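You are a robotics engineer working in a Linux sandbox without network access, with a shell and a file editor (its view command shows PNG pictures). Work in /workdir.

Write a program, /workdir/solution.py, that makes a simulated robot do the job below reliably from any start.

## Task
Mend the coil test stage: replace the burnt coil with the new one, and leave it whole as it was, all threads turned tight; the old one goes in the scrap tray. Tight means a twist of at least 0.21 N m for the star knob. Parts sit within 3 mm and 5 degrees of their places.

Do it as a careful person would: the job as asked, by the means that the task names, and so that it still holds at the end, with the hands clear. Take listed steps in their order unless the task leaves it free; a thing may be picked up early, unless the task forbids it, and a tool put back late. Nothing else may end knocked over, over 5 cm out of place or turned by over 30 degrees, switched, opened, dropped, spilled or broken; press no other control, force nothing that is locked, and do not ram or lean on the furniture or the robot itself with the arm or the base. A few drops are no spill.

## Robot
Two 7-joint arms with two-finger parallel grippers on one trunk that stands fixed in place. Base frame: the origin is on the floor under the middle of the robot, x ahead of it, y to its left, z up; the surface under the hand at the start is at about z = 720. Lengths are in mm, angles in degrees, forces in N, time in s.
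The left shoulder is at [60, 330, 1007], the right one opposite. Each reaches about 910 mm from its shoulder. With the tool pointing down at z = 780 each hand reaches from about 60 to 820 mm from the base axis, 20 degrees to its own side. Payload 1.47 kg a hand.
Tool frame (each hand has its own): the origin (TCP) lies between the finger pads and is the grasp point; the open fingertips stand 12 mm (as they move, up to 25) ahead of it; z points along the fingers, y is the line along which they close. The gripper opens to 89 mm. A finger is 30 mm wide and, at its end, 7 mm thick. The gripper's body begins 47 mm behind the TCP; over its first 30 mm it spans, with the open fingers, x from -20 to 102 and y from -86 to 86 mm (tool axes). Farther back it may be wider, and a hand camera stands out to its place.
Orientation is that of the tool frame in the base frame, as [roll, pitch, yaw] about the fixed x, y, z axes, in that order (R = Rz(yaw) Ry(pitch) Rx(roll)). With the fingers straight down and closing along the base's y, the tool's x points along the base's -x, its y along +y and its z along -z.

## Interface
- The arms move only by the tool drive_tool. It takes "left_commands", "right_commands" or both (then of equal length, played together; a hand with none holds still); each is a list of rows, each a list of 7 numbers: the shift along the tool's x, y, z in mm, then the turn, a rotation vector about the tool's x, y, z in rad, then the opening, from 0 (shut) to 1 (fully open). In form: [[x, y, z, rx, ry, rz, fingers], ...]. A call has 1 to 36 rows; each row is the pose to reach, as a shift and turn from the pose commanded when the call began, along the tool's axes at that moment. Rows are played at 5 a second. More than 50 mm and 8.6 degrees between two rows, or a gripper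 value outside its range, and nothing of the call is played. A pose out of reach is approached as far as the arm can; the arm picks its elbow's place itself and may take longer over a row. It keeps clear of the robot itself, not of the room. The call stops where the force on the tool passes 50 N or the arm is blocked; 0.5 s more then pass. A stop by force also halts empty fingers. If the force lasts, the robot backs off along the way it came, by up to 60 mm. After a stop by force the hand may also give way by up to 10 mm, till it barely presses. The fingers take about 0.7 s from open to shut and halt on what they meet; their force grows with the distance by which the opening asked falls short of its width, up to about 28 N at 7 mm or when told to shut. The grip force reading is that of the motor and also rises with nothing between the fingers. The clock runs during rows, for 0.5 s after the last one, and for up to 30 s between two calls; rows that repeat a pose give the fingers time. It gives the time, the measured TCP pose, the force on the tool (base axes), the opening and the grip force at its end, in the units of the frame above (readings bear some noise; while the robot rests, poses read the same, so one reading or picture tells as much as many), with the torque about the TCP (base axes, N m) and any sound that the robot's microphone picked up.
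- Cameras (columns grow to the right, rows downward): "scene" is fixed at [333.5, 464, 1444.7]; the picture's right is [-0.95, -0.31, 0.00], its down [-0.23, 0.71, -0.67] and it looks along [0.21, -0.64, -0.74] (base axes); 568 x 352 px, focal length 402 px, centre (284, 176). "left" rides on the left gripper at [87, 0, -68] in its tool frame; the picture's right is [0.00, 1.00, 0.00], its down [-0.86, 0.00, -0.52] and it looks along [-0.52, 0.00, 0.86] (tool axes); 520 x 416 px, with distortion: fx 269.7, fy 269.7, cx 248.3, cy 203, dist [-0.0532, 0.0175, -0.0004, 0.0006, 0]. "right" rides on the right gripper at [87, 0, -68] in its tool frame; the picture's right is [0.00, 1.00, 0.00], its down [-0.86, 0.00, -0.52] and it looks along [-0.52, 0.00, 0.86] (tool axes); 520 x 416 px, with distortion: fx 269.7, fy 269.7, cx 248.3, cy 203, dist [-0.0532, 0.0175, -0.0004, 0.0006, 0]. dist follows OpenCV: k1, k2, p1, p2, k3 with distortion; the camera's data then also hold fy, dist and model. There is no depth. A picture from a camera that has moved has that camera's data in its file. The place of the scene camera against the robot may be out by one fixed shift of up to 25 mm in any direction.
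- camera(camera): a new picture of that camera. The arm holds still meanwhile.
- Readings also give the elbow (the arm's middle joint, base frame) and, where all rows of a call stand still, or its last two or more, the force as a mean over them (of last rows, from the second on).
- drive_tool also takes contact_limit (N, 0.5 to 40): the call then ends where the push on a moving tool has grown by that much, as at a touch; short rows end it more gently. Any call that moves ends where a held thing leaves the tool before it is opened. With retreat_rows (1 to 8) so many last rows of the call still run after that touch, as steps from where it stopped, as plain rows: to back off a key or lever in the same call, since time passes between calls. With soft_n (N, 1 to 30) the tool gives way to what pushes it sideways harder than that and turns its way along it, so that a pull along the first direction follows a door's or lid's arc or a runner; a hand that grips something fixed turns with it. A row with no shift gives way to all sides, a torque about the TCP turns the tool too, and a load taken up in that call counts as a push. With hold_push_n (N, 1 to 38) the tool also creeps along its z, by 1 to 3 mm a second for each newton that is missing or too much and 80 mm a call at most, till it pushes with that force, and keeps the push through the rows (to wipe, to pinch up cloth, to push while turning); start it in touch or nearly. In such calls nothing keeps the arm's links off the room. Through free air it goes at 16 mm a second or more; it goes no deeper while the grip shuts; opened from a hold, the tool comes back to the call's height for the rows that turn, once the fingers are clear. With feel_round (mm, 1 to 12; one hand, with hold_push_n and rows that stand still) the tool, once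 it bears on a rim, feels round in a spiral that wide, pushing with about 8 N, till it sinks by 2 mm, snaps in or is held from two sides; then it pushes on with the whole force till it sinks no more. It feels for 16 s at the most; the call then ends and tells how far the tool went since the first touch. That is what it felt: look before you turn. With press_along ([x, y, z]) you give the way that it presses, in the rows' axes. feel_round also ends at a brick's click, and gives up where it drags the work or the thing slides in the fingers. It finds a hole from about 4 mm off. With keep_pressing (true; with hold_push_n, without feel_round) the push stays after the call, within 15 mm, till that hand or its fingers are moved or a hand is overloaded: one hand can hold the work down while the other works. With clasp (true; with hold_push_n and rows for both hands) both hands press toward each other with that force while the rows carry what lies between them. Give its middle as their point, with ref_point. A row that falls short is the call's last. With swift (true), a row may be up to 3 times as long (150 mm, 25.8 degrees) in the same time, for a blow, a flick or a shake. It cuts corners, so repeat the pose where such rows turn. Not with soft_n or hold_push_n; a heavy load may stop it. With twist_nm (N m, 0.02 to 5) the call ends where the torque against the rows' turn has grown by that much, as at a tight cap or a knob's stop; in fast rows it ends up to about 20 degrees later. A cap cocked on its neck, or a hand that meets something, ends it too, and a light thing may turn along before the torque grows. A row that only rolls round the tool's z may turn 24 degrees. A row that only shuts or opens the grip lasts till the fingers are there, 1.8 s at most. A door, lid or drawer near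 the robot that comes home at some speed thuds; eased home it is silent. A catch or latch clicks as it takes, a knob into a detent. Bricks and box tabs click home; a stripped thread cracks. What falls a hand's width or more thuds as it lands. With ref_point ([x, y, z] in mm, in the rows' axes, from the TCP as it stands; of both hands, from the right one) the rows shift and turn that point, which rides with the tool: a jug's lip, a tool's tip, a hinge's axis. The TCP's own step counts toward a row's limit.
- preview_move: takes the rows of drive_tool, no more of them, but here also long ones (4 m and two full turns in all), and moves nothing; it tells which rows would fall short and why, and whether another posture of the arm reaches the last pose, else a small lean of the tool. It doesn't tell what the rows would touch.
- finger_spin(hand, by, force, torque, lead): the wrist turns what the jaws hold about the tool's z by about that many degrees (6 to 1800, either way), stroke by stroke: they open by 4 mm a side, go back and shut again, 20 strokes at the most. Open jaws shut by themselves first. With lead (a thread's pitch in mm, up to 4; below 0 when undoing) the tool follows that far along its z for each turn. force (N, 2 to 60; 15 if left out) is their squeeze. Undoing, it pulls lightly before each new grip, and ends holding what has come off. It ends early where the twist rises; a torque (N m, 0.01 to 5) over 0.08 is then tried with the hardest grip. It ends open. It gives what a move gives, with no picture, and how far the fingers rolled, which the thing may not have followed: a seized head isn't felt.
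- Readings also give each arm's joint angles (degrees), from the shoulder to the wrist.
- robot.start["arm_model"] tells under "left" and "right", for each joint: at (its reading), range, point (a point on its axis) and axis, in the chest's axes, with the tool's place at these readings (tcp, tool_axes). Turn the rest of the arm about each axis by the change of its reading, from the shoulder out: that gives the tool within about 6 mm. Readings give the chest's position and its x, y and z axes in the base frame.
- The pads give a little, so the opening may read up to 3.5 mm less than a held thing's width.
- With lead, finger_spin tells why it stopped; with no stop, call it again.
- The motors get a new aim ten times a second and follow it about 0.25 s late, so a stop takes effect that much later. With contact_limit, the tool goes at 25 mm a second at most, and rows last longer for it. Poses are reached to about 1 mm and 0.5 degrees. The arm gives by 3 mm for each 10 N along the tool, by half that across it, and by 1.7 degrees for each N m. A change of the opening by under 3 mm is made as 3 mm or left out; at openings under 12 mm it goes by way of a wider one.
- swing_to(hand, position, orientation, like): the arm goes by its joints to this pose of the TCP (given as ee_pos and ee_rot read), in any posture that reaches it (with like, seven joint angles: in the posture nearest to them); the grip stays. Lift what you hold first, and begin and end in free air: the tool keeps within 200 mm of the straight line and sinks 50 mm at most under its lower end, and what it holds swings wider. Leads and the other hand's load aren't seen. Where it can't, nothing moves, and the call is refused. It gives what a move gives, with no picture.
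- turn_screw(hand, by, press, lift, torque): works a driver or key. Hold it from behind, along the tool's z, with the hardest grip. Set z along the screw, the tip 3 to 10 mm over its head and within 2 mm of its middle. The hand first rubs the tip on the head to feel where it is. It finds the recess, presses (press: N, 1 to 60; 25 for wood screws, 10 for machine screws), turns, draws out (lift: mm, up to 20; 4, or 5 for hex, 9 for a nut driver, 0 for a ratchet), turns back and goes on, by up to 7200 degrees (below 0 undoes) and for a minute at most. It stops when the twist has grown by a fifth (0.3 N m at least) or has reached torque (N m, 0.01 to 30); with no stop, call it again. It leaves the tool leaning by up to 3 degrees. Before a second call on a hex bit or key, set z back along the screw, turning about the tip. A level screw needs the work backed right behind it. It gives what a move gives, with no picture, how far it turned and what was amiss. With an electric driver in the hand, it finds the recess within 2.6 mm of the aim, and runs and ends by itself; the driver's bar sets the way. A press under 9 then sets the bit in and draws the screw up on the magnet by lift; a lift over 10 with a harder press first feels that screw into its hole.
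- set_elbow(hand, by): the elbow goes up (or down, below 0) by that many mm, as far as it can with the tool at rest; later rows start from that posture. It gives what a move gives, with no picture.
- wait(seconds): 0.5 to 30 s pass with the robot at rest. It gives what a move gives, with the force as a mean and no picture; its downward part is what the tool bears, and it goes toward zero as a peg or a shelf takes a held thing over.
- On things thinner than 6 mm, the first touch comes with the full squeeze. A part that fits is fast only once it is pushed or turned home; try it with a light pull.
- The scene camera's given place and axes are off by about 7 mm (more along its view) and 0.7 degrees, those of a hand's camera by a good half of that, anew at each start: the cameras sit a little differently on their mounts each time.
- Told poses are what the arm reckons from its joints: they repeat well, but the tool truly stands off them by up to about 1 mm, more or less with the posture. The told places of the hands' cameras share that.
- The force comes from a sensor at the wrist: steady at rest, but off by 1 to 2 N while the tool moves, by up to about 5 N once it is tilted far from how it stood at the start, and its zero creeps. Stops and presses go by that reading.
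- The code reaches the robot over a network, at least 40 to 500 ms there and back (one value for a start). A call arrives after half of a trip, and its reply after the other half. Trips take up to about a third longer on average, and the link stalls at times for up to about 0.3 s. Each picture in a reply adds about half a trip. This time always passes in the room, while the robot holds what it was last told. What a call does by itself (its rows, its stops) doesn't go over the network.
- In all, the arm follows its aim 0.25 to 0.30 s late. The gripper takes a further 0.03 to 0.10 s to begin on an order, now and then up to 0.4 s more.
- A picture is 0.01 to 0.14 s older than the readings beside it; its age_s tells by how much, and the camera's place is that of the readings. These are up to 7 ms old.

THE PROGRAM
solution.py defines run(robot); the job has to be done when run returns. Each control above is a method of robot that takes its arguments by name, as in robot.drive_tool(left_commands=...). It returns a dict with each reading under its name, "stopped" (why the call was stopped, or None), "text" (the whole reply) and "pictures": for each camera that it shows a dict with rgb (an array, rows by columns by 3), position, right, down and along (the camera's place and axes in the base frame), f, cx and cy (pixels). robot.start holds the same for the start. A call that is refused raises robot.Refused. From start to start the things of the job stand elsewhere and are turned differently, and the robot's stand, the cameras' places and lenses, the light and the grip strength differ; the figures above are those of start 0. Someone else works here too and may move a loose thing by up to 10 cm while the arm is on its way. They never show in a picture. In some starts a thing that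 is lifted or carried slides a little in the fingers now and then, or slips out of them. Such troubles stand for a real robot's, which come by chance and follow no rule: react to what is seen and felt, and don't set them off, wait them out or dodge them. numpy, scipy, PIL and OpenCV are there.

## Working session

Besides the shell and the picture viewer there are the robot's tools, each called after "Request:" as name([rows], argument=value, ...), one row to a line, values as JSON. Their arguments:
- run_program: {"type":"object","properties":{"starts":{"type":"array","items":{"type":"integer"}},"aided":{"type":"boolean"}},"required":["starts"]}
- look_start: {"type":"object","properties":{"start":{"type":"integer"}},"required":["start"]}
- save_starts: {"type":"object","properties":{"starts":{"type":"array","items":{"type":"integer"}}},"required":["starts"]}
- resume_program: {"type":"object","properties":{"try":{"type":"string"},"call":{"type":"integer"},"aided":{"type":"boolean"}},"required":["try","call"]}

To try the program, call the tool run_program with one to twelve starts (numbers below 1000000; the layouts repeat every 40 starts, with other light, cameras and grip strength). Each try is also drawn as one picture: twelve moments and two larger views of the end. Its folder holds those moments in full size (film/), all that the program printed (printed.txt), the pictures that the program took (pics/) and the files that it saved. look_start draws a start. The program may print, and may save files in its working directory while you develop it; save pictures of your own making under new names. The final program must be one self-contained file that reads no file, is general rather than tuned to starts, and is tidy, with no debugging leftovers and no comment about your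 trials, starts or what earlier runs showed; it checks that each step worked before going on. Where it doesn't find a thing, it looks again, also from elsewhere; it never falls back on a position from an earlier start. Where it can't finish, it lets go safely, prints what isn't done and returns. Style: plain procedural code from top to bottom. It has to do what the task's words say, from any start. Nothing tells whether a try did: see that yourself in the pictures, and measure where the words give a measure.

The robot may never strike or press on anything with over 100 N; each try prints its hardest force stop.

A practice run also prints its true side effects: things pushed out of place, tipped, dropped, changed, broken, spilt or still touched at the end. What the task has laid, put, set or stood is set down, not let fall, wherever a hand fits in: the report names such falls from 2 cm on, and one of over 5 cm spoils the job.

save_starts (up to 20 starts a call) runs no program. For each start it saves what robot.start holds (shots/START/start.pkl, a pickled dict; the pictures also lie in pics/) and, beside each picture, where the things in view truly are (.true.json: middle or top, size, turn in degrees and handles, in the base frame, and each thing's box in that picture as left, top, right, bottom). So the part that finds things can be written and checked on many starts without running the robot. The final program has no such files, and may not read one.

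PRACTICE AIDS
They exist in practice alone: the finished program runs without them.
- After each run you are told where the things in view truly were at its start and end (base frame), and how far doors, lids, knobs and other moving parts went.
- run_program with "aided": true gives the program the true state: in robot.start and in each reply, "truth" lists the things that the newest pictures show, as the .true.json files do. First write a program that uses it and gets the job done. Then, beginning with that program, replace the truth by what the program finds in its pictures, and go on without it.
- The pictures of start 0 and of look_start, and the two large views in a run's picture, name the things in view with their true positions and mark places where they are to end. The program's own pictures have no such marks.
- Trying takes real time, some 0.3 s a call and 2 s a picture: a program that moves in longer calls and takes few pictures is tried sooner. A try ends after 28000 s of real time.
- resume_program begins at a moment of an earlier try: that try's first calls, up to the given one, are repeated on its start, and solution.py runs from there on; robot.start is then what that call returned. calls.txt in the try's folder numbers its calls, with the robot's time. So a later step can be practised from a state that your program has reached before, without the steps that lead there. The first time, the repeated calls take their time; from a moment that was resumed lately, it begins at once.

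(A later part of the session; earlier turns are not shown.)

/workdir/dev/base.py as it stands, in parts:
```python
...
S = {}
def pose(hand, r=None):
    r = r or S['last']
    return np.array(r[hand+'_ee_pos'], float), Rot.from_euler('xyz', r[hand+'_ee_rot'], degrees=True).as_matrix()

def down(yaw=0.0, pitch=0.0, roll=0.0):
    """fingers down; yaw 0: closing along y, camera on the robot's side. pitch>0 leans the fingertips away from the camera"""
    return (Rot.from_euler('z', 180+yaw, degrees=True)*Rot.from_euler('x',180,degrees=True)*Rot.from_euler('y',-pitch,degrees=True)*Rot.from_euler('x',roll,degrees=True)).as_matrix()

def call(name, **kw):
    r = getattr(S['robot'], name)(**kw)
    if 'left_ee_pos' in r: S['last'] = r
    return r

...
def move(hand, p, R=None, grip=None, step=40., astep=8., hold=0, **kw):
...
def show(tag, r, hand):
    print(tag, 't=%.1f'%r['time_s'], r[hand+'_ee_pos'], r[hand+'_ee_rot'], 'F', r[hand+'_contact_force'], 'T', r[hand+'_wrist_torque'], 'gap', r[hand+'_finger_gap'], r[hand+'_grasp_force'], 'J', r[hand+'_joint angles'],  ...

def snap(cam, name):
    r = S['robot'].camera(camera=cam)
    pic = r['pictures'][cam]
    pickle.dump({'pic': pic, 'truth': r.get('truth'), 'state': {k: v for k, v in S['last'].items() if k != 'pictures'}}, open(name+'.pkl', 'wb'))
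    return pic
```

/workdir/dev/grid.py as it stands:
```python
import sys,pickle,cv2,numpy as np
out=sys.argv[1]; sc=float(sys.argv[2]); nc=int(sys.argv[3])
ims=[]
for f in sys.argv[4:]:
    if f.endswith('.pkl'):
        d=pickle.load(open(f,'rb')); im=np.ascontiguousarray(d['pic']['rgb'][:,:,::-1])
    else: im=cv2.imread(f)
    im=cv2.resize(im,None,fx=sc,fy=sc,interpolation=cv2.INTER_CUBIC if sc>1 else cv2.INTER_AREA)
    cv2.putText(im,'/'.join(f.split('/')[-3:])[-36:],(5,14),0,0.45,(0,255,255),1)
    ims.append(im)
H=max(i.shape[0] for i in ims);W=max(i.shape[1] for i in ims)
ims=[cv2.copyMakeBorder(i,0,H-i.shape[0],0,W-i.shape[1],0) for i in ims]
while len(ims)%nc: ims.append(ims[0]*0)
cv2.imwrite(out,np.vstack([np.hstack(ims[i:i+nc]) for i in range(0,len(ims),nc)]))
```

View /workdir/dev/a.png

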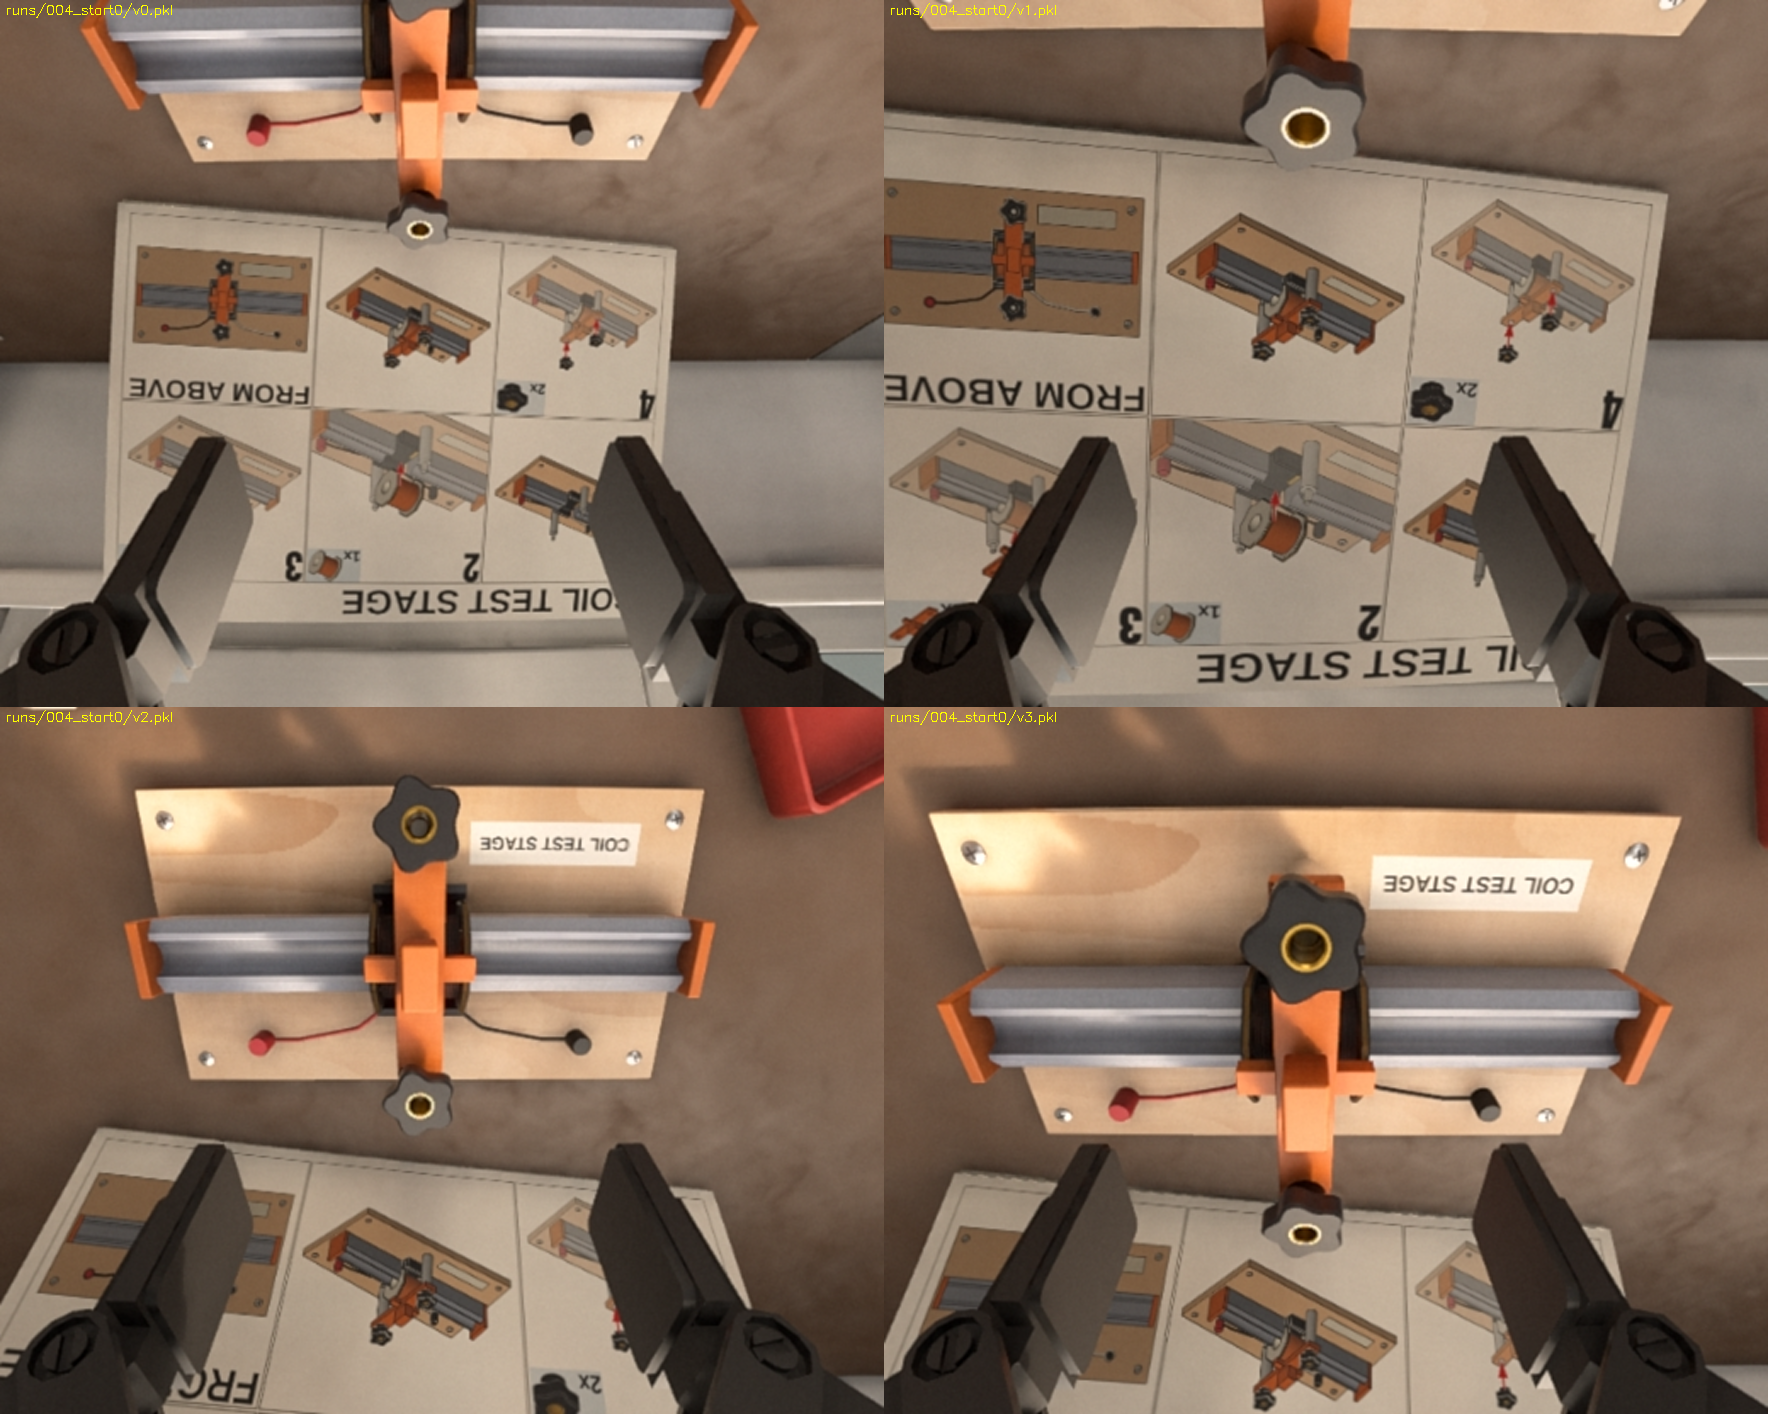

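View /workdir/dev/b.png

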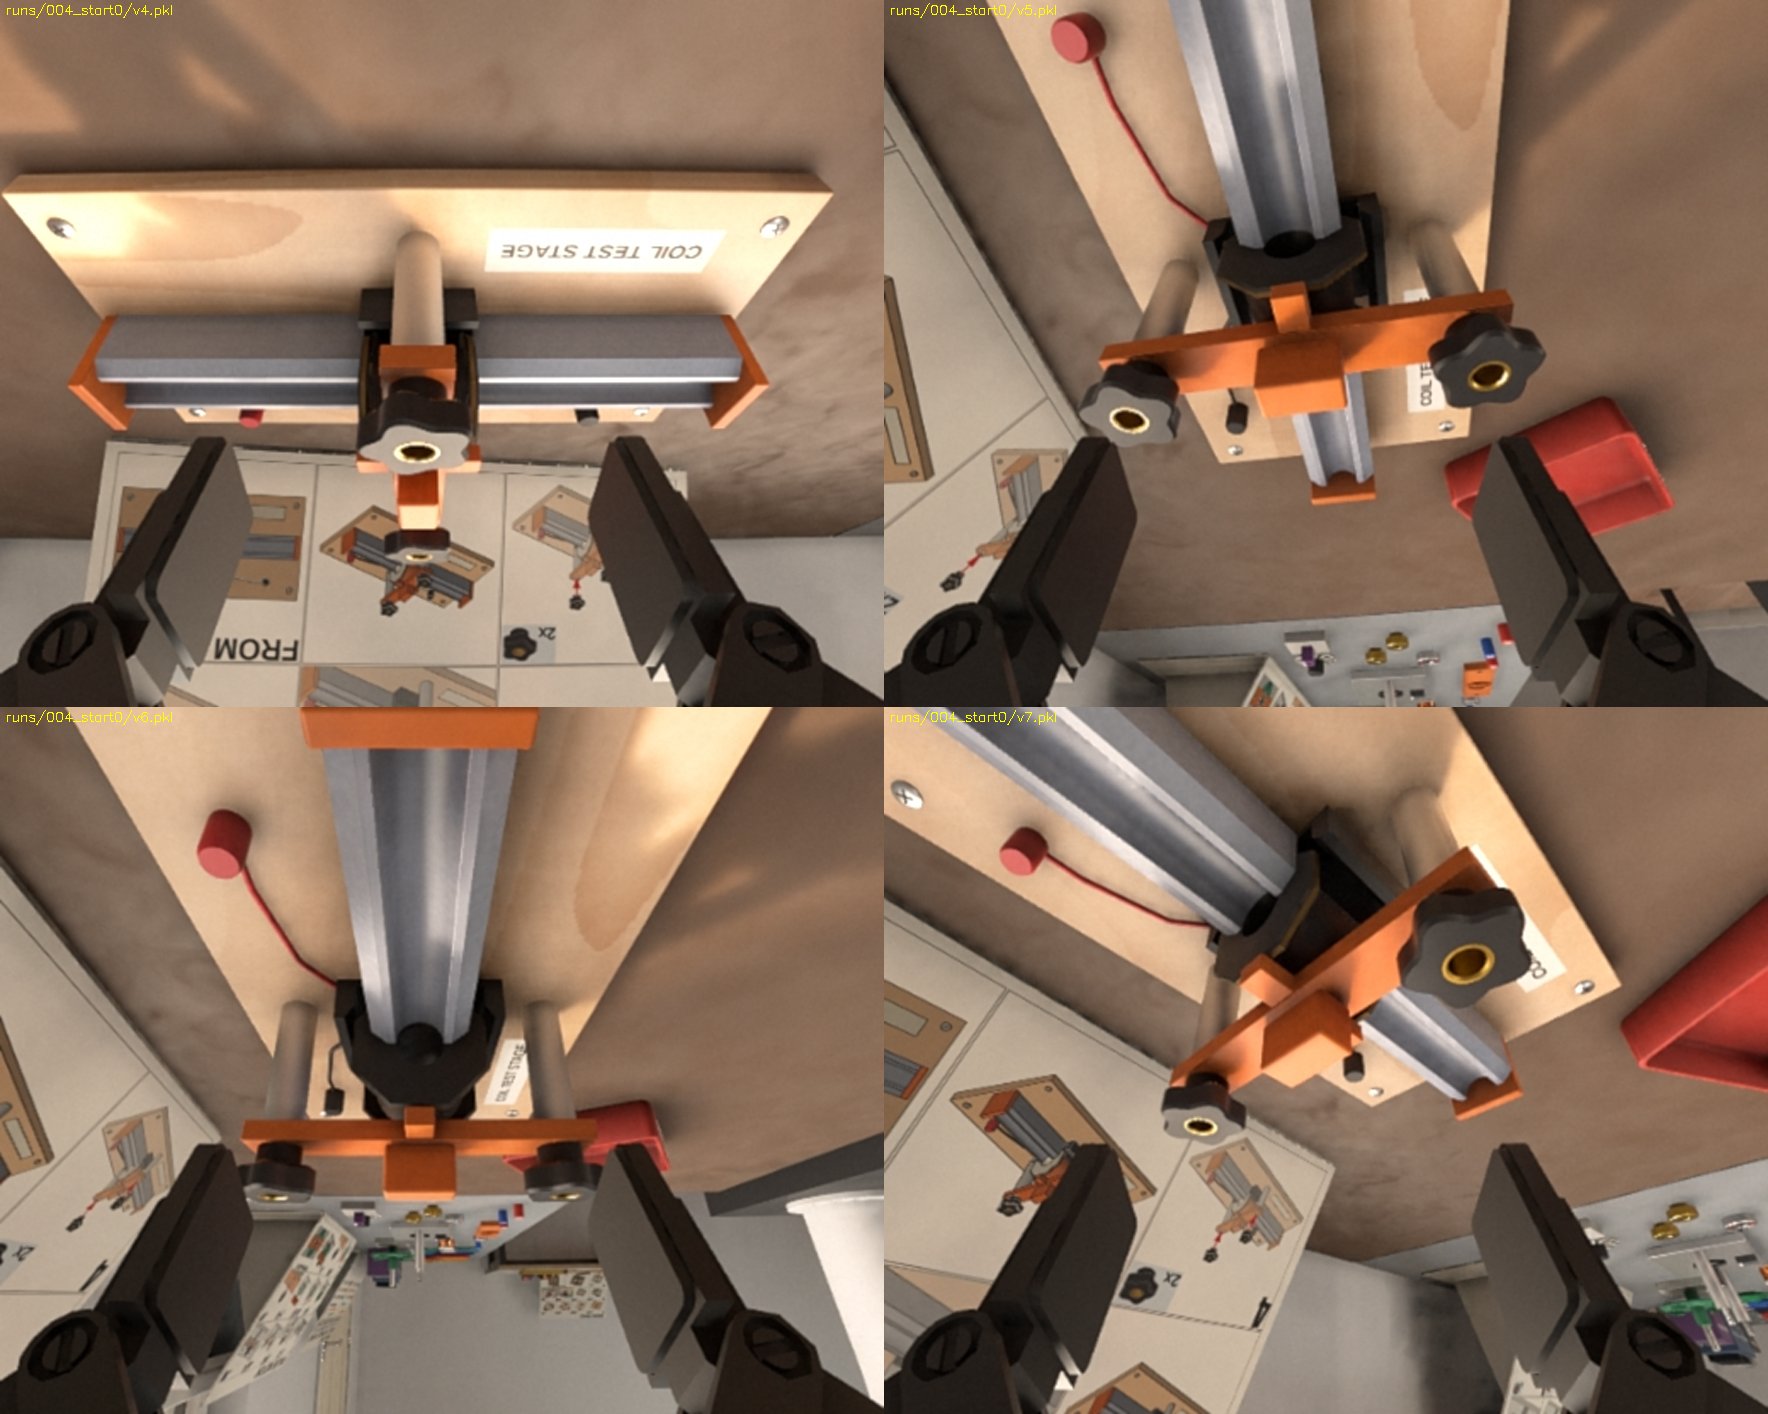

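```bash
cd /workdir; python3 - <<'E'
import pickle
for s in [0,2,33,13]:
    d=pickle.load(open(f'shots/{s}/start.pkl','rb'))
    print(s,d['arm_model']['left']['point'][0],d['arm_model']['right']['point'][0],d['arm_model']['right']['range'],d['pictures']['right']['f'],d['pictures']['right']['cx'],d['pictures']['right']['cy'],d['pictures']['right']['dist'],d['pictures']['right']['rgb'].shape,d['pictures']['left']['f'],d['pictures']['left']['rgb'].shape, d['pictures']['scene']['f'], d['pictures']['scene']['rgb'].shape)
E
cat > dev/e2.py <<'E'
def prev(hand,p,R):
    p0,R0=pose(hand)
    d=R0.T@(np.array(p,float)-p0); w=Rot.from_matrix(R0.T@R).as_rotvec()
    r=S['robot'].preview_move(**{hand+'_commands':[[*map(float,d),*map(float,w),1.0]]})
    print('PREVIEW',p,r['text'], [k for k in r])

def tr(r):
    for t in r.get('truth') or []:
        if t['name'] in ('star knob','coil clamp','burnt coil','new coil'): print('    ',t)

def run(robot):
    S['robot']=robot; S['last']=robot.start
    h='right'
    r=move('left',[350,330,1050],down())
    r=move(h,[562,-100,870],down(0),grip=0.55); show('above',r,h)
    for p in ([718,-100,824],[718,-50,824],[718,-50,850],[718,0,824],[718,50,824]):
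        prev(h,p,down(0))
    prev(h,[718,0,824],down(26,10))
    prev(h,[718,0,824],down(-10,10))
    prev(h,[718,0,824],down(62,10))
    r=move(h,[562,-100,824],down(0),step=10,contact_limit=8); show('at',r,h)
    snap(h,'k0')
    r=move(h,[562,-100,824],down(0),grip=0.25,hold=3); show('grip',r,h)
    snap(h,'k1')
    for i in range(3):
        r=call('finger_spin',hand=h,by=-720,force=25,torque=0.6,lead=-1.0); print(r['text']); print([k for k in r])
        q=robot.camera(camera='scene'); tr(q)
        snap(h,f'k{2+i}')
        if r[h+'_grasp_force']>5: break
E
cat dev/base.py dev/e2.py > solution.py
```

```text
0 [60.0, 330.0, 0.0] [60.0, -330.0, 0.0] [[-175.0, 175.0], [-116.0, 118.0], [-175.0, 175.0], [-3.0, 181.0], [-175.0, 175.0], [-95.0, 178.0], [-175.0, 175.0]] 269.7 248.3 203.0 [-0.0532  0.0175 -0.0004  0.0006  0.    ] (416, 520, 3) 269.7 (416, 520, 3) 402.0 (352, 568, 3)
2 [60.0, 330.0, 0.0] [60.0, -330.0, 0.0] [[-175.0, 175.0], [-116.0, 118.0], [-175.0, 175.0], [-3.0, 181.0], [-175.0, 175.0], [-95.0, 178.0], [-175.0, 175.0]] 269.7 248.3 203.0 [-0.0532  0.0175 -0.0004  0.0006  0.    ] (416, 520, 3) 269.7 (416, 520, 3) 441.2 (352, 568, 3)
33 [60.0, 330.0, 0.0] [60.0, -330.0, 0.0] [[-175.0, 175.0], [-116.0, 118.0], [-175.0, 175.0], [-3.0, 181.0], [-175.0, 175.0], [-95.0, 178.0], [-175.0, 175.0]] 269.7 248.3 203.0 [-0.0532  0.0175 -0.0004  0.0006  0.    ] (416, 520, 3) 269.7 (416, 520, 3) 483.6 (352, 568, 3)
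13 [60.0, 330.0, 0.0] [60.0, -330.0, 0.0] [[-175.0, 175.0], [-116.0, 118.0], [-175.0, 175.0], [-3.0, 181.0], [-175.0, 175.0], [-95.0, 178.0], [-175.0, 175.0]] 269.7 248.3 203.0 [-0.0532  0.0175 -0.0004  0.0006  0.    ] (416, 520, 3) 269.7 (416, 520, 3) 455.7 (352, 568, 3)
```

Request:
run_program(starts=[0], aided=true)

```text
start 0: the program ran to its end; ended at 189 s after 23 calls; force stops 0; side effects: cs knob0 is still touched; picture: runs/005_start0/film.png
truly, at the start (base frame, mm): new coil middle [478.0, -278.0, 745.0], turned -180.0 degrees; coil clamp middle [615.0, -100.0, 799.0], turned -90.0 degrees; star knob middle [562.0, -100.0, 803.0], turned -90.0 degrees; star knob middle [668.0, -100.0, 803.0], turned -90.0 degrees; burnt coil middle [615.0, -100.0, 761.0], turned -90.0 degrees; scrap top [473.0, 105.0, 724.0], turned -60.0 degrees; terminal block middle [545.0, -515.0, 741.0], turned -90.0 degrees; scrap tray middle [473.0, 105.0, 735.0], turned -60.0 degrees; blue relay middle [615.0, -515.0, 744.0], turned -90.0 degrees; blue relay middle [545.0, -575.0, 744.0], turned 0.0 degrees; left parts holder middle [580.0, -545.0, 728.0], turned -90.0 degrees; yellow fuse middle [615.0, -575.0, 741.0], turned 0.0 degrees
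truly, at the end (base frame, mm): new coil middle [478.0, -278.0, 745.0], turned -180.0 degrees; coil clamp middle [615.0, -100.0, 799.0], turned -90.0 degrees; star knob middle [562.0, -100.0, 815.0], turned -99.0 degrees; star knob middle [668.0, -100.0, 803.0], turned -90.0 degrees; burnt coil middle [615.0, -100.0, 761.0], turned -90.0 degrees; scrap top [473.0, 105.0, 724.0], turned -60.0 degrees; scrap tray middle [473.0, 105.0, 735.0], turned -60.0 degrees; leaflet middle [853.0, -115.0, 853.0], turned -97.0 degrees; red magnet middle [465.0, 450.0, 730.0], turned -90.0 degrees; blue magnet middle [480.0, 505.0, 730.0], turned -90.0 degrees; thumb nut middle [595.0, 455.0, 727.0], turned -90.0 degrees; ball bearing middle [555.0, 555.0, 725.0], turned -90.0 degrees
oil clamp', 'centre': [615.0, -100.0, 799.0], 'size': [46.0, 130.0, 26.0], 'yaw': -90.0, 'tilt': 0, 'foot_top_z': [786.0, 812.0]}
     {'name': 'star knob', 'centre': [562.0, -100.0, 808.0], 'size': [31.0, 29.0, 18.0], 'yaw': -89.0, 'tilt': 0, 'foot_top_z': [799.0, 817.0]}
     {'name': 'star knob', 'centre': [668.0, -100.0, 803.0], 'size': [31.0, 29.0, 18.0], 'yaw': -90.0, 'tilt': 0, 'foot_top_z': [794.0, 812.0]}
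     {'name': 'burnt coil', 'centre': [615.0, -100.0, 761.0], 'size': [44.0, 50.0, 50.0], 'yaw': -90.0, 'tilt': 0, 'foot_top_z': [736.0, 786.0]}
time_s: 188.3
left_ee_pos: [349.8, 329.8, 1049.9]
left_ee_rot: [-180.0, 0.0, -179.9]
left_contact_force: [-0.1, -0.1, -0.1]
left_wrist_torque: [0.01, -0.02, 0.0]
left_finger_gap: 88.8
left_grasp_force: 0.0
left_joint angles: [46.7, -46.6, -31.5, 134.9, -22.3, 87.3, -155.0]
left_elbow: [-45.0, 480.9, 1241.1]
right_ee_pos: [563.0, -100.4, 836.1]
right_ee_rot: [-179.9, 0.0, 170.7]
right_contact_force: [0.2, 0.3, -0.2]
right_wrist_torque: [-0.03, 0.02, 0.01]
right_finger_gap: 30.7
right_grasp_force: 27.8
right_joint angles: [-110.1, -37.0, 127.0, 105.2, 35.4, 56.0, -169.2]
right_elbow: [168.9, -155.1, 1222.1]
chest position: [0.1, 0.1, 1007.0]
chest axes: [[1.0, 0.0, 0.0], [0.0, 1.0, 0.0], [0.0, 0.0, 1.0]]
fingers rolled: -710.0
strokes: 5
stopped: it has come off its thread and is still held
['stopped', 'text', 'time_s', 'left_ee_pos', 'left_ee_rot', 'left_contact_force', 'left_wrist_torque', 'left_finger_gap', 'left_grasp_force', 'left_joint angles', 'left_elbow', 'right_ee_pos', 'right_ee_rot', 'right_contact_force', 'right_wrist_torque', 'right_finger_gap', 'right_grasp_force', 'right_joint angles', 'right_elbow', 'chest position', 'chest axes', 'fingers rolled', 'strokes', 'truth', 'pictures']
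     {'name': 'new coil', 'centre': [478.0, -278.0, 745.0], 'size': [44.0, 50.0, 50.0], 'yaw': -180.0, 'tilt': 0, 'foot_top_z': [720.0, 770.0]}
     {'name': 'coil clamp', 'centre': [615.0, -100.0, 799.0], 'size': [46.0, 130.0, 26.0], 'yaw': -90.0, 'tilt': 0, 'foot_top_z': [786.0, 812.0]}
     {'name': 'star knob', 'centre': [562.0, -100.0, 815.0], 'size': [31.0, 29.0, 18.0], 'yaw': -99.0, 'tilt': 1, 'foot_top_z': [806.0, 825.0]}
     {'name': 'star knob', 'centre': [668.0, -100.0, 803.0], 'size': [31.0, 29.0, 18.0], 'yaw': -90.0, 'tilt': 0, 'foot_top_z': [794.0, 812.0]}
     {'name': 'burnt coil', 'centre': [615.0, -100.0, 761.0], 'size': [44.0, 50.0, 50.0], 'yaw': -90.0, 'tilt': 0, 'foot_top_z': [736.0, 786.0]}
```

```bash
cd /workdir; grep -v -E "^left_|^chest|new coil|coil clamp|burnt coil" runs/005_start0/printed.txt | cut -c1-400; python3 dev/grid.py dev/a.png 1.2 3 runs/005_start0/k*.pkl
```

```text
above t=4.3 [561.5, -100.1, 870.0] [-179.9, 0.0, -180.0] F [0.4, 0.2, 0.2] T [-0.01, 0.05, 0.0] gap 48.7 0.1 J [-98.2, -48.9, 106.3, 102.1, 50.2, 69.8, 173.2] stop None
PREVIEW [718, -100, 824] every row is in reach ['stopped', 'text', 'every row is in reach', 'truth', 'pictures']
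PREVIEW [718, -50, 824] right hand would fall short: row 1 (row 1: joint 7 at its end (1 is at the shoulder); short by 45.0 mm and 0.0 degrees; another posture of the arm reaches the last pose) ['stopped', 'text', 'right hand would fall short', 'truth', 'pictures']
PREVIEW [718, -50, 850] right hand would fall short: row 1 (row 1: joint 7 at its end (1 is at the shoulder); short by 47.0 mm and 0.0 degrees; another posture of the arm reaches the last pose) ['stopped', 'text', 'right hand would fall short', 'truth', 'pictures']
PREVIEW [718, 0, 824] right hand would fall short: row 1 (row 1: joint 7 at its end (1 is at the shoulder); short by 84.0 mm and 0.0 degrees; no clear posture reaches the last pose from here; it does with the tool turned by [11.0, -11.0, 0.0] degrees about the base axes) ['stopped', 'text', 'right hand would fall short', 'truth', 'pictures']
PREVIEW [718, 50, 824] right hand would fall short: row 1 (row 1: joint 7 at its end (1 is at the shoulder); short by 122.0 mm and 0.0 degrees; no clear posture reaches the last pose from here; it does with the tool turned by [21.0, -21.0, 0.0] degrees about the base axes) ['stopped', 'text', 'right hand would fall short', 'truth', 'pictures']
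PREVIEW [718, 0, 824] every row is in reach ['stopped', 'text', 'every row is in reach', 'truth', 'pictures']
PREVIEW [718, 0, 824] right hand would fall short: row 1 (row 1: joint 7 at its end (1 is at the shoulder); short by 106.0 mm and 8.0 degrees; another posture of the arm reaches the last pose) ['stopped', 'text', 'right hand would fall short', 'truth', 'pictures']
PREVIEW [718, 0, 824] every row is in reach ['stopped', 'text', 'every row is in reach', 'truth', 'pictures']
at t=9.4 [562.0, -100.2, 823.5] [180.0, 0.1, -180.0] F [0.1, -0.2, -0.2] T [0.03, 0.0, 0.0] gap 48.7 0.1 J [-99.9, -52.4, 110.3, 104.0, 54.7, 65.4, 170.9] stop None
grip t=12.8 [562.0, -100.1, 823.8] [180.0, 0.1, -180.0] F [0.2, 0.0, -0.1] T [0.01, -0.02, 0.01] gap 30.7 27.3 J [-99.8, -52.3, 110.2, 104.1, 54.7, 65.4, 170.9] stop None
time_s: 68.1
right_ee_pos: [563.3, -100.0, 827.2]
right_ee_rot: [179.6, 0.7, -0.4]
right_contact_force: [0.0, 0.0, 0.0]
right_mean force: [0.03, -0.06, -0.05]
right_wrist_torque: [0.01, -0.01, 0.0]
right_finger_gap: 45.6
right_grasp_force: 0.0
right_joint angles: [-100.8, -52.3, 110.5, 102.7, 53.6, 66.7, -8.0]
right_elbow: [153.9, -100.1, 1172.1]
fingers rolled: -720.0
strokes: 5
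['stopped', 'text', 'time_s', 'left_ee_pos', 'left_ee_rot', 'left_contact_force', 'left_mean force', 'left_wrist_torque', 'left_finger_gap', 'left_grasp_force', 'left_joint angles', 'left_elbow', 'right_ee_pos', 'right_ee_rot', 'right_contact_force', 'right_mean force', 'right_wrist_torque', 'right_finger_gap', 'right_grasp_force', 'right_joint angles', 'right_elbow', 'chest position', 'chest axes
     {'name': 'star knob', 'centre': [562.0, -100.0, 806.0], 'size': [31.0, 29.0, 18.0], 'yaw': -90.0, 'tilt': 0, 'foot_top_z': [797.0, 815.0]}
     {'name': 'star knob', 'centre': [668.0, -100.0, 803.0], 'size': [31.0, 29.0, 18.0], 'yaw': -90.0, 'tilt': 0, 'foot_top_z': [794.0, 812.0]}
time_s: 136.4
right_ee_pos: [562.7, -100.0, 829.1]
right_ee_rot: [179.7, 0.5, 0.4]
right_contact_force: [0.0, 0.0, 0.0]
right_mean force: [-0.06, 0.03, -0.13]
right_wrist_torque: [0.02, 0.0, 0.0]
right_finger_gap: 45.6
right_grasp_force: 0.1
right_joint angles: [-98.4, -57.6, 105.2, 102.3, 59.2, 71.2, -11.3]
right_elbow: [147.9, -84.9, 1152.1]
fingers rolled: -720.0
strokes: 6
['stopped', 'text', 'time_s', 'left_ee_pos', 'left_ee_rot', 'left_contact_force', 'left_mean force', 'left_wrist_torque', 'left_finger_gap', 'left_grasp_force', 'left_joint angles', 'left_elbow', 'right_ee_pos', 'right_ee_rot', 'right_contact_force', 'right_mean force', 'right_wrist_torque', 'right_finger_gap', 'right_grasp_force', 'right_joint angles', 'right_elbow', 'chest position', 'chest axes
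     {'name': 'star knob', 'centre': [562.0, -100.0, 808.0], 'size': [31.0, 29.0, 18.0], 'yaw': -89.0, 'tilt': 0, 'foot_top_z': [799.0, 817.0]}
     {'name': 'star knob', 'centre': [668.0, -100.0, 803.0], 'size': [31.0, 29.0, 18.0], 'yaw': -90.0, 'tilt': 0, 'foot_top_z': [794.0, 812.0]}
time_s: 188.3
right_ee_pos: [563.0, -100.4, 836.1]
right_ee_rot: [-179.9, 0.0, 170.7]
right_contact_force: [0.2, 0.3, -0.2]
right_wrist_torque: [-0.03, 0.02, 0.01]
right_finger_gap: 30.7
right_grasp_force: 27.8
right_joint angles: [-110.1, -37.0, 127.0, 105.2, 35.4, 56.0, -169.2]
right_elbow: [168.9, -155.1, 1222.1]
fingers rolled: -710.0
strokes: 5
stopped: it has come off its thread and is still held
['stopped', 'text', 'time_s', 'left_ee_pos', 'left_ee_rot', 'left_contact_force', 'left_wrist_torque', 'left_finger_gap', 'left_grasp_force', 'left_joint angles', 'left_elbow', 'right_ee_pos', 'right_ee_rot', 'right_contact_force', 'right_wrist_torque', 'right_finger_gap', 'right_grasp_force', 'right_joint angles', 'right_elbow', 'chest position', 'chest axes', 'fingers rolled', 'strokes', 'truth'
     {'name': 'star knob', 'centre': [562.0, -100.0, 815.0], 'size': [31.0, 29.0, 18.0], 'yaw': -99.0, 'tilt': 1, 'foot_top_z': [806.0, 825.0]}
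     {'name': 'star knob', 'centre': [668.0, -100.0, 803.0], 'size': [31.0, 29.0, 18.0], 'yaw': -90.0, 'tilt': 0, 'foot_top_z': [794.0, 812.0]}
```

View /workdir/dev/a.png

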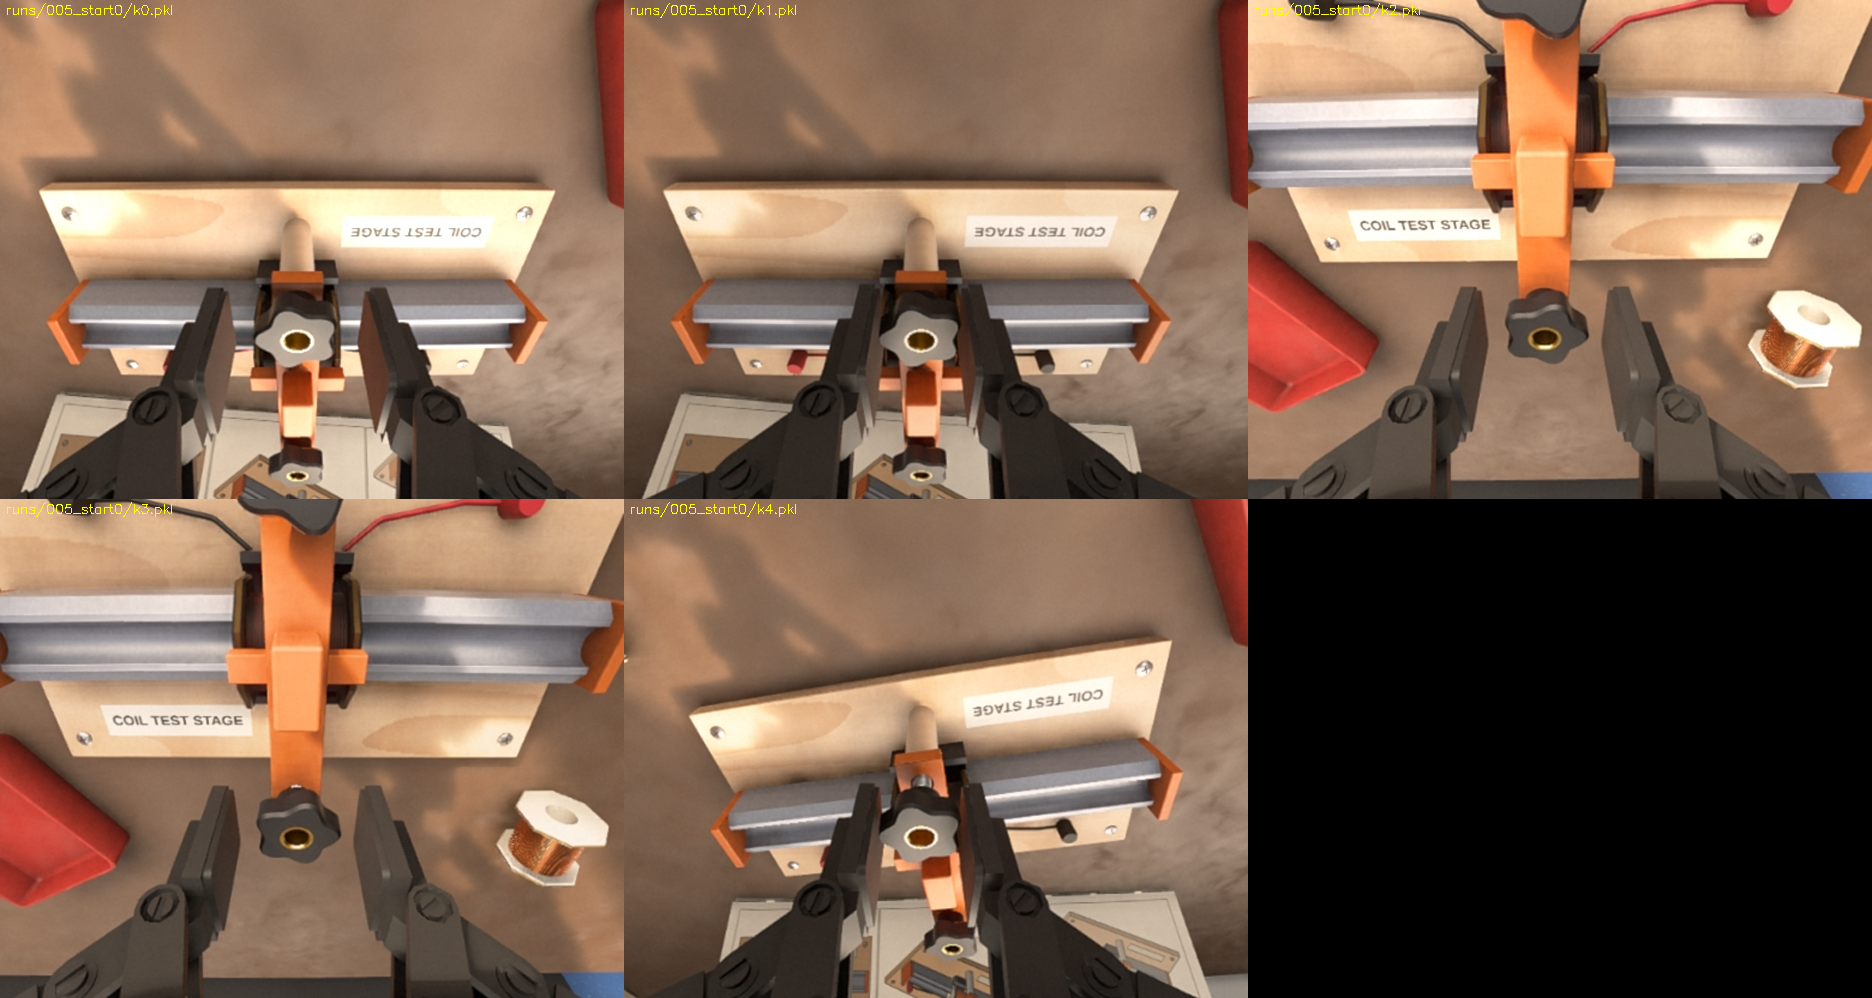

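```bash
cd /workdir; grep -h -o '{"name": "leaflet"[^}]*}' shots/*/pics/*.true.json | sort | uniq | head; cat > dev/util.py <<'E'
import time
def tr(r=None,names=('star knob','coil clamp','burnt coil','new coil')):
    r=S['robot'].camera(camera='scene')
    for t in r.get('truth') or []:
        if t['name'] in names: print('    ',t['name'],t['centre'],t['yaw'],t['tilt'])
def prev(hand,p,R):
    p0,R0=pose(hand)
    d=R0.T@(np.array(p,float)-p0); w=Rot.from_matrix(R0.T@R).as_rotvec()
    r=S['robot'].preview_move(**{hand+'_commands':[[*map(float,d),*map(float,w),1.0]]})
    print('PREVIEW',p,r['text'])
def rel(hand,rows,**kw):
    S[hand+'grip']=rows[-1][6]
    return call('drive_tool',**{hand+'_commands':[[float(v) for v in x] for x in rows]},**kw)
def extra(r):
    return {k:v for k,v in r.items() if not k.startswith(('left_','right_','chest')) and k not in('text','truth','pictures','time_s')}
E
cat > dev/e3.py <<'E'
def undo(h,c):
    G=0.0
    r=move(h,[c[0],c[1],860],down(30),grip=0.5); show('above',r,h)
    r=move(h,[c[0],c[1],824],down(30),step=10); show('at',r,h)
    r=rel(h,[[0,0,0,0,0,0,G]]*3); show('grip',r,h)
    for k in range(10):
        r=rel(h,[[0,0,0,0,0,-np.radians(3),G]]*2); show(f'brk{k}',r,h)
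    z=824; 
    for k in range(20):
        r=rel(h,[[0,0,0,0,0,0,0.45]]*2)
        r=move(h,[c[0],c[1],z],down(30),astep=8,hold=1)
        r=rel(h,[[0,0,0,0,0,0,G]]*2); show('  grip',r,h)
        n=8
        r=rel(h,[[0,0,-0.55*i/n,0,0,-np.radians(20*i),G] for i in range(1,n+1)]); show(f'st{k}',r,h)
        z+=0.55
        r=rel(h,[[0,0,-2,0,0,0,G]]*3); show(f'  pull',r,h)
        if r[h+'_contact_force'][2]>-2: break
        r=rel(h,[[0,0,2,0,0,0,G]]*1)
        r=rel(h,[[0,0,0,0,0,0,0.45]]*2)
        r=rel(h,[[0,0,0,0,0,np.radians(20*i),0.45] for i in range(1,n+1)])
    tr()
    p,R=pose(h)
    r=move(h,p+[0,0,25],step=5); show('lift',r,h)
    r=move(h,p+[0,0,25],down(120))
    r=move(h,p+[0,0,25],down(30))

def put(h,xy,z,R,opening):
    p,_=pose(h)
    r=move(h,[xy[0],xy[1],p[2]],R,step=25)
    r=move(h,[xy[0],xy[1],z+10],R,step=25)
    r=move(h,[xy[0],xy[1],z-6],R,step=2,contact_limit=4); show('touch',r,h); print(extra(r))
    r=rel(h,[[0,0,0,0,0,0,opening]]*3)
    p,_=pose(h)
    r=move(h,p+[0,0,40]); 

def run(robot):
    t0=time.time()
    S['robot']=robot; S['last']=robot.start
    h='right'
    r=move('left',[350,330,1050],down())
    undo(h,(562,-100)); snap(h,'held0')
    put(h,(480,-130),750,down(30),0.5); snap(h,'put0'); tr()
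    move(h,[480,-130,870])
    undo(h,(668,-100)); snap(h,'held1')
    put(h,(480,-60),750,down(30),0.5); snap(h,'put1'); tr()
    move(h,[480,-60,870])
    r=move(h,[615,-100,860],down(0),grip=0.35); snap(h,'clamp0')
    r=move(h,[615,-100,822],down(0),step=10); show('at',r,h);  snap(h,'clamp1')
    r=rel(h,[[0,0,0,0,0,0,0]]*3); show('grip',r,h); snap(h,'clamp2')
    for a in ((1,0,0),(-2,0,0),(-1,0,0),(2,0,0),(0,1,0),(0,-2,0),(0,1,0)):
        r=rel(h,[[*a,0,0,0,0]]*3); show(a,r,h)
    r=move(h,[615,-100,850],down(0),step=3); show('lift',r,h); snap(h,'clamp3'); tr()
    print('real',time.time()-t0)
E
cat dev/base.py dev/util.py dev/e3.py > solution.py
```

```text
{"name": "leaflet", "centre": [816.0, 56.0, 853.0], "size": [420.0, 193.0, 265.0], "yaw": -92.0, "tilt": 0, "foot_top_z": [720.0, 985.0], "box": [-25, 253, 294, 425]}
{"name": "leaflet", "centre": [816.0, 56.0, 853.0], "size": [420.0, 193.0, 265.0], "yaw": -92.0, "tilt": 0, "foot_top_z": [720.0, 985.0], "box": [162, 91, 270, 224]}
{"name": "leaflet", "centre": [816.0, 56.0, 853.0], "size": [420.0, 193.0, 265.0], "yaw": -92.0, "tilt": 0, "foot_top_z": [720.0, 985.0], "box": [273, 238, 523, 425]}
{"name": "leaflet", "centre": [817.0, 111.0, 853.0], "size": [420.0, 193.0, 265.0], "yaw": -90.0, "tilt": 0, "foot_top_z": [720.0, 985.0], "box": [18, 266, 293, 425]}
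{"name": "leaflet", "centre": [817.0, 111.0, 853.0], "size": [420.0, 193.0, 265.0], "yaw": -90.0, "tilt": 0, "foot_top_z": [720.0, 985.0], "box": [262, 0, 479, 121]}
{"name": "leaflet", "centre": [817.0, 111.0, 853.0], "size": [420.0, 193.0, 265.0], "yaw": -90.0, "tilt": 0, "foot_top_z": [720.0, 985.0], "box": [273, 281, 523, 421]}
{"name": "leaflet", "centre": [830.0, 58.0, 853.0], "size": [420.0, 193.0, 265.0], "yaw": -85.0, "tilt": 0, "foot_top_z": [720.0, 985.0], "box": [224, 255, 523, 416]}
{"name": "leaflet", "centre": [830.0, 58.0, 853.0], "size": [420.0, 193.0, 265.0], "yaw": -85.0, "tilt": 0, "foot_top_z": [720.0, 985.0], "box": [61, 254, 287, 420]}
{"name": "leaflet", "centre": [830.0, 58.0, 853.0], "size": [420.0, 193.0, 265.0], "yaw": -85.0, "tilt": 0, "foot_top_z": [720.0, 985.0], "box": [63, 75, 258, 253]}
{"name": "leaflet", "centre": [838.0, -113.0, 853.0], "size": [420.0, 193.0, 265.0], "yaw": -92.0, "tilt": 0, "foot_top_z": [720.0, 985.0], "box": [117, 28, 286, 226]}
```

Request:
run_program(starts=[0], aided=true)

```text
start 0: the program ran to its end; ended at 274 s after 175 calls; force stops 2, the hardest at 55 N; side effects: cs clamp is still touched; picture: runs/006_start0/film.png
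truly, at the start (base frame, mm): new coil middle [478.0, -278.0, 745.0], turned -180.0 degrees; coil clamp middle [615.0, -100.0, 799.0], turned -90.0 degrees; star knob middle [562.0, -100.0, 803.0], turned -90.0 degrees; star knob middle [668.0, -100.0, 803.0], turned -90.0 degrees; burnt coil middle [615.0, -100.0, 761.0], turned -90.0 degrees; scrap top [473.0, 105.0, 724.0], turned -60.0 degrees; terminal block middle [545.0, -515.0, 741.0], turned -90.0 degrees; scrap tray middle [473.0, 105.0, 735.0], turned -60.0 degrees; blue relay middle [615.0, -515.0, 744.0], turned -90.0 degrees; blue relay middle [545.0, -575.0, 744.0], turned 0.0 degrees; left parts holder middle [580.0, -545.0, 728.0], turned -90.0 degrees; yellow fuse middle [615.0, -575.0, 741.0], turned 0.0 degrees
truly, at the end (base frame, mm): new coil middle [478.0, -278.0, 745.0], turned -180.0 degrees; coil clamp middle [614.0, -101.0, 803.0], turned -90.0 degrees; star knob middle [562.0, -100.0, 808.0], turned -128.0 degrees; star knob middle [668.0, -100.0, 806.0], turned -150.0 degrees; burnt coil middle [615.0, -100.0, 761.0], turned -90.0 degrees; scrap top [473.0, 105.0, 724.0], turned -60.0 degrees; leaflet middle [853.0, -115.0, 853.0], turned -97.0 degrees; scrap tray middle [473.0, 105.0, 735.0], turned -60.0 degrees; red magnet middle [465.0, 450.0, 730.0], turned -90.0 degrees; blue magnet middle [480.0, 505.0, 730.0], turned -90.0 degrees; thumb nut middle [595.0, 455.0, 727.0], turned -90.0 degrees; ball bearing middle [555.0, 555.0, 725.0], turned -90.0 degrees
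allow a turn about the tool's z of": [30.0, -350.0], 'stops so far': '2, the hardest at 55 N', 'stopped in row 9 (right hand)': "the force on the tool changed by as much as was asked; the commanded pose now lies on the row's line, as far along as the tool got"}
     new coil [478.0, -278.0, 745.0] -180.0 0
     coil clamp [615.0, -100.0, 799.0] -90.0 0
     star knob [562.0, -100.0, 808.0] -128.0 0
     star knob [668.0, -100.0, 806.0] -150.0 0
     burnt coil [615.0, -100.0, 761.0] -90.0 0
at t=257.0 [614.8, -100.7, 823.0] [179.8, 0.0, 179.9] F [0.0, 0.2, 0.0] T [-0.01, -0.01, 0.0] gap 31.2 0.1 J [-111.9, -55.7, 116.0, 90.8, 53.2, 68.3, 172.8] stop None
grip t=260.2 [614.8, -100.4, 822.2] [179.8, 0.0, 179.9] F [0.1, 0.2, 0.1] T [0.0, 0.02, 0.0] gap 13.9 27.9 J [-111.9, -55.8, 116.0, 90.8, 53.3, 68.2, 172.8] stop None
(1, 0, 0) t=262.1 [614.8, -100.4, 822.2] [179.8, 0.0, 179.9] F [-0.1, 0.2, -0.1] T [-0.01, -0.01, 0.0] gap 13.9 28.0 J [-111.9, -55.8, 116.0, 90.8, 53.3, 68.2, 172.8] stop None
(-2, 0, 0) t=263.5 [615.8, -100.6, 822.3] [179.8, 0.0, 179.9] F [-0.6, 0.4, 0.2] T [-0.02, 0.02, -0.01] gap 13.9 27.8 J [-112.2, -55.9, 116.1, 90.5, 53.3, 68.4, 172.8] stop None
(-1, 0, 0) t=264.9 [615.9, -100.6, 822.3] [179.9, -0.1, 179.9] F [-3.1, -0.3, 0.9] T [-0.06, 0.02, -0.02] gap 13.9 28.0 J [-112.2, -55.9, 116.1, 90.4, 53.2, 68.5, 172.9] stop None
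(2, 0, 0) t=266.4 [615.8, -100.6, 822.3] [179.8, 0.0, 179.9] F [-0.2, 0.3, 0.1] T [-0.03, 0.05, 0.0] gap 13.9 28.1 J [-112.1, -55.9, 116.1, 90.5, 53.3, 68.4, 172.8] stop None
(0, 1, 0) t=267.8 [615.5, -99.7, 822.0] [179.8, 0.0, 179.9] F [0.0, 0.4, 0.1] T [-0.03, 0.01, 0.0] gap 13.9 27.6 J [-112.0, -55.9, 116.1, 90.5, 53.3, 68.4, 172.9] stop None
(0, -2, 0) t=269.2 [615.0, -101.2, 822.1] [179.7, 0.0, -180.0] F [-0.5, 2.1, 0.3] T [0.03, 0.03, 0.04] gap 13.9 27.3 J [-112.0, -55.7, 116.0, 90.8, 53.4, 68.3, 172.5] stop None
(0, 1, 0) t=270.6 [615.0, -101.2, 822.1] [179.8, 0.0, -180.0] F [0.0, 1.3, 0.1] T [-0.01, 0.05, 0.06] gap 13.9 27.9 J [-112.0, -55.8, 116.0, 90.8, 53.4, 68.3, 172.6] stop None
lift t=273.5 [613.3, -100.7, 828.6] [-179.3, -0.6, 179.9] F [11.9, 0.5, -35.4] T [-0.01, -0.23, 0.07] gap 13.9 27.8 J [-111.4, -55.7, 115.1, 90.2, 52.2, 69.8, 173.6] stop None
     new coil [478.0, -278.0, 745.0] -180.0 0
     coil clamp [614.0, -101.0, 803.0] -90.0 1
     star knob [562.0, -100.0, 808.0] -128.0 0
     star knob [668.0, -100.0, 806.0] -150.0 0
     burnt coil [615.0, -100.0, 761.0] -90.0 0
real 202.89810490608215
```

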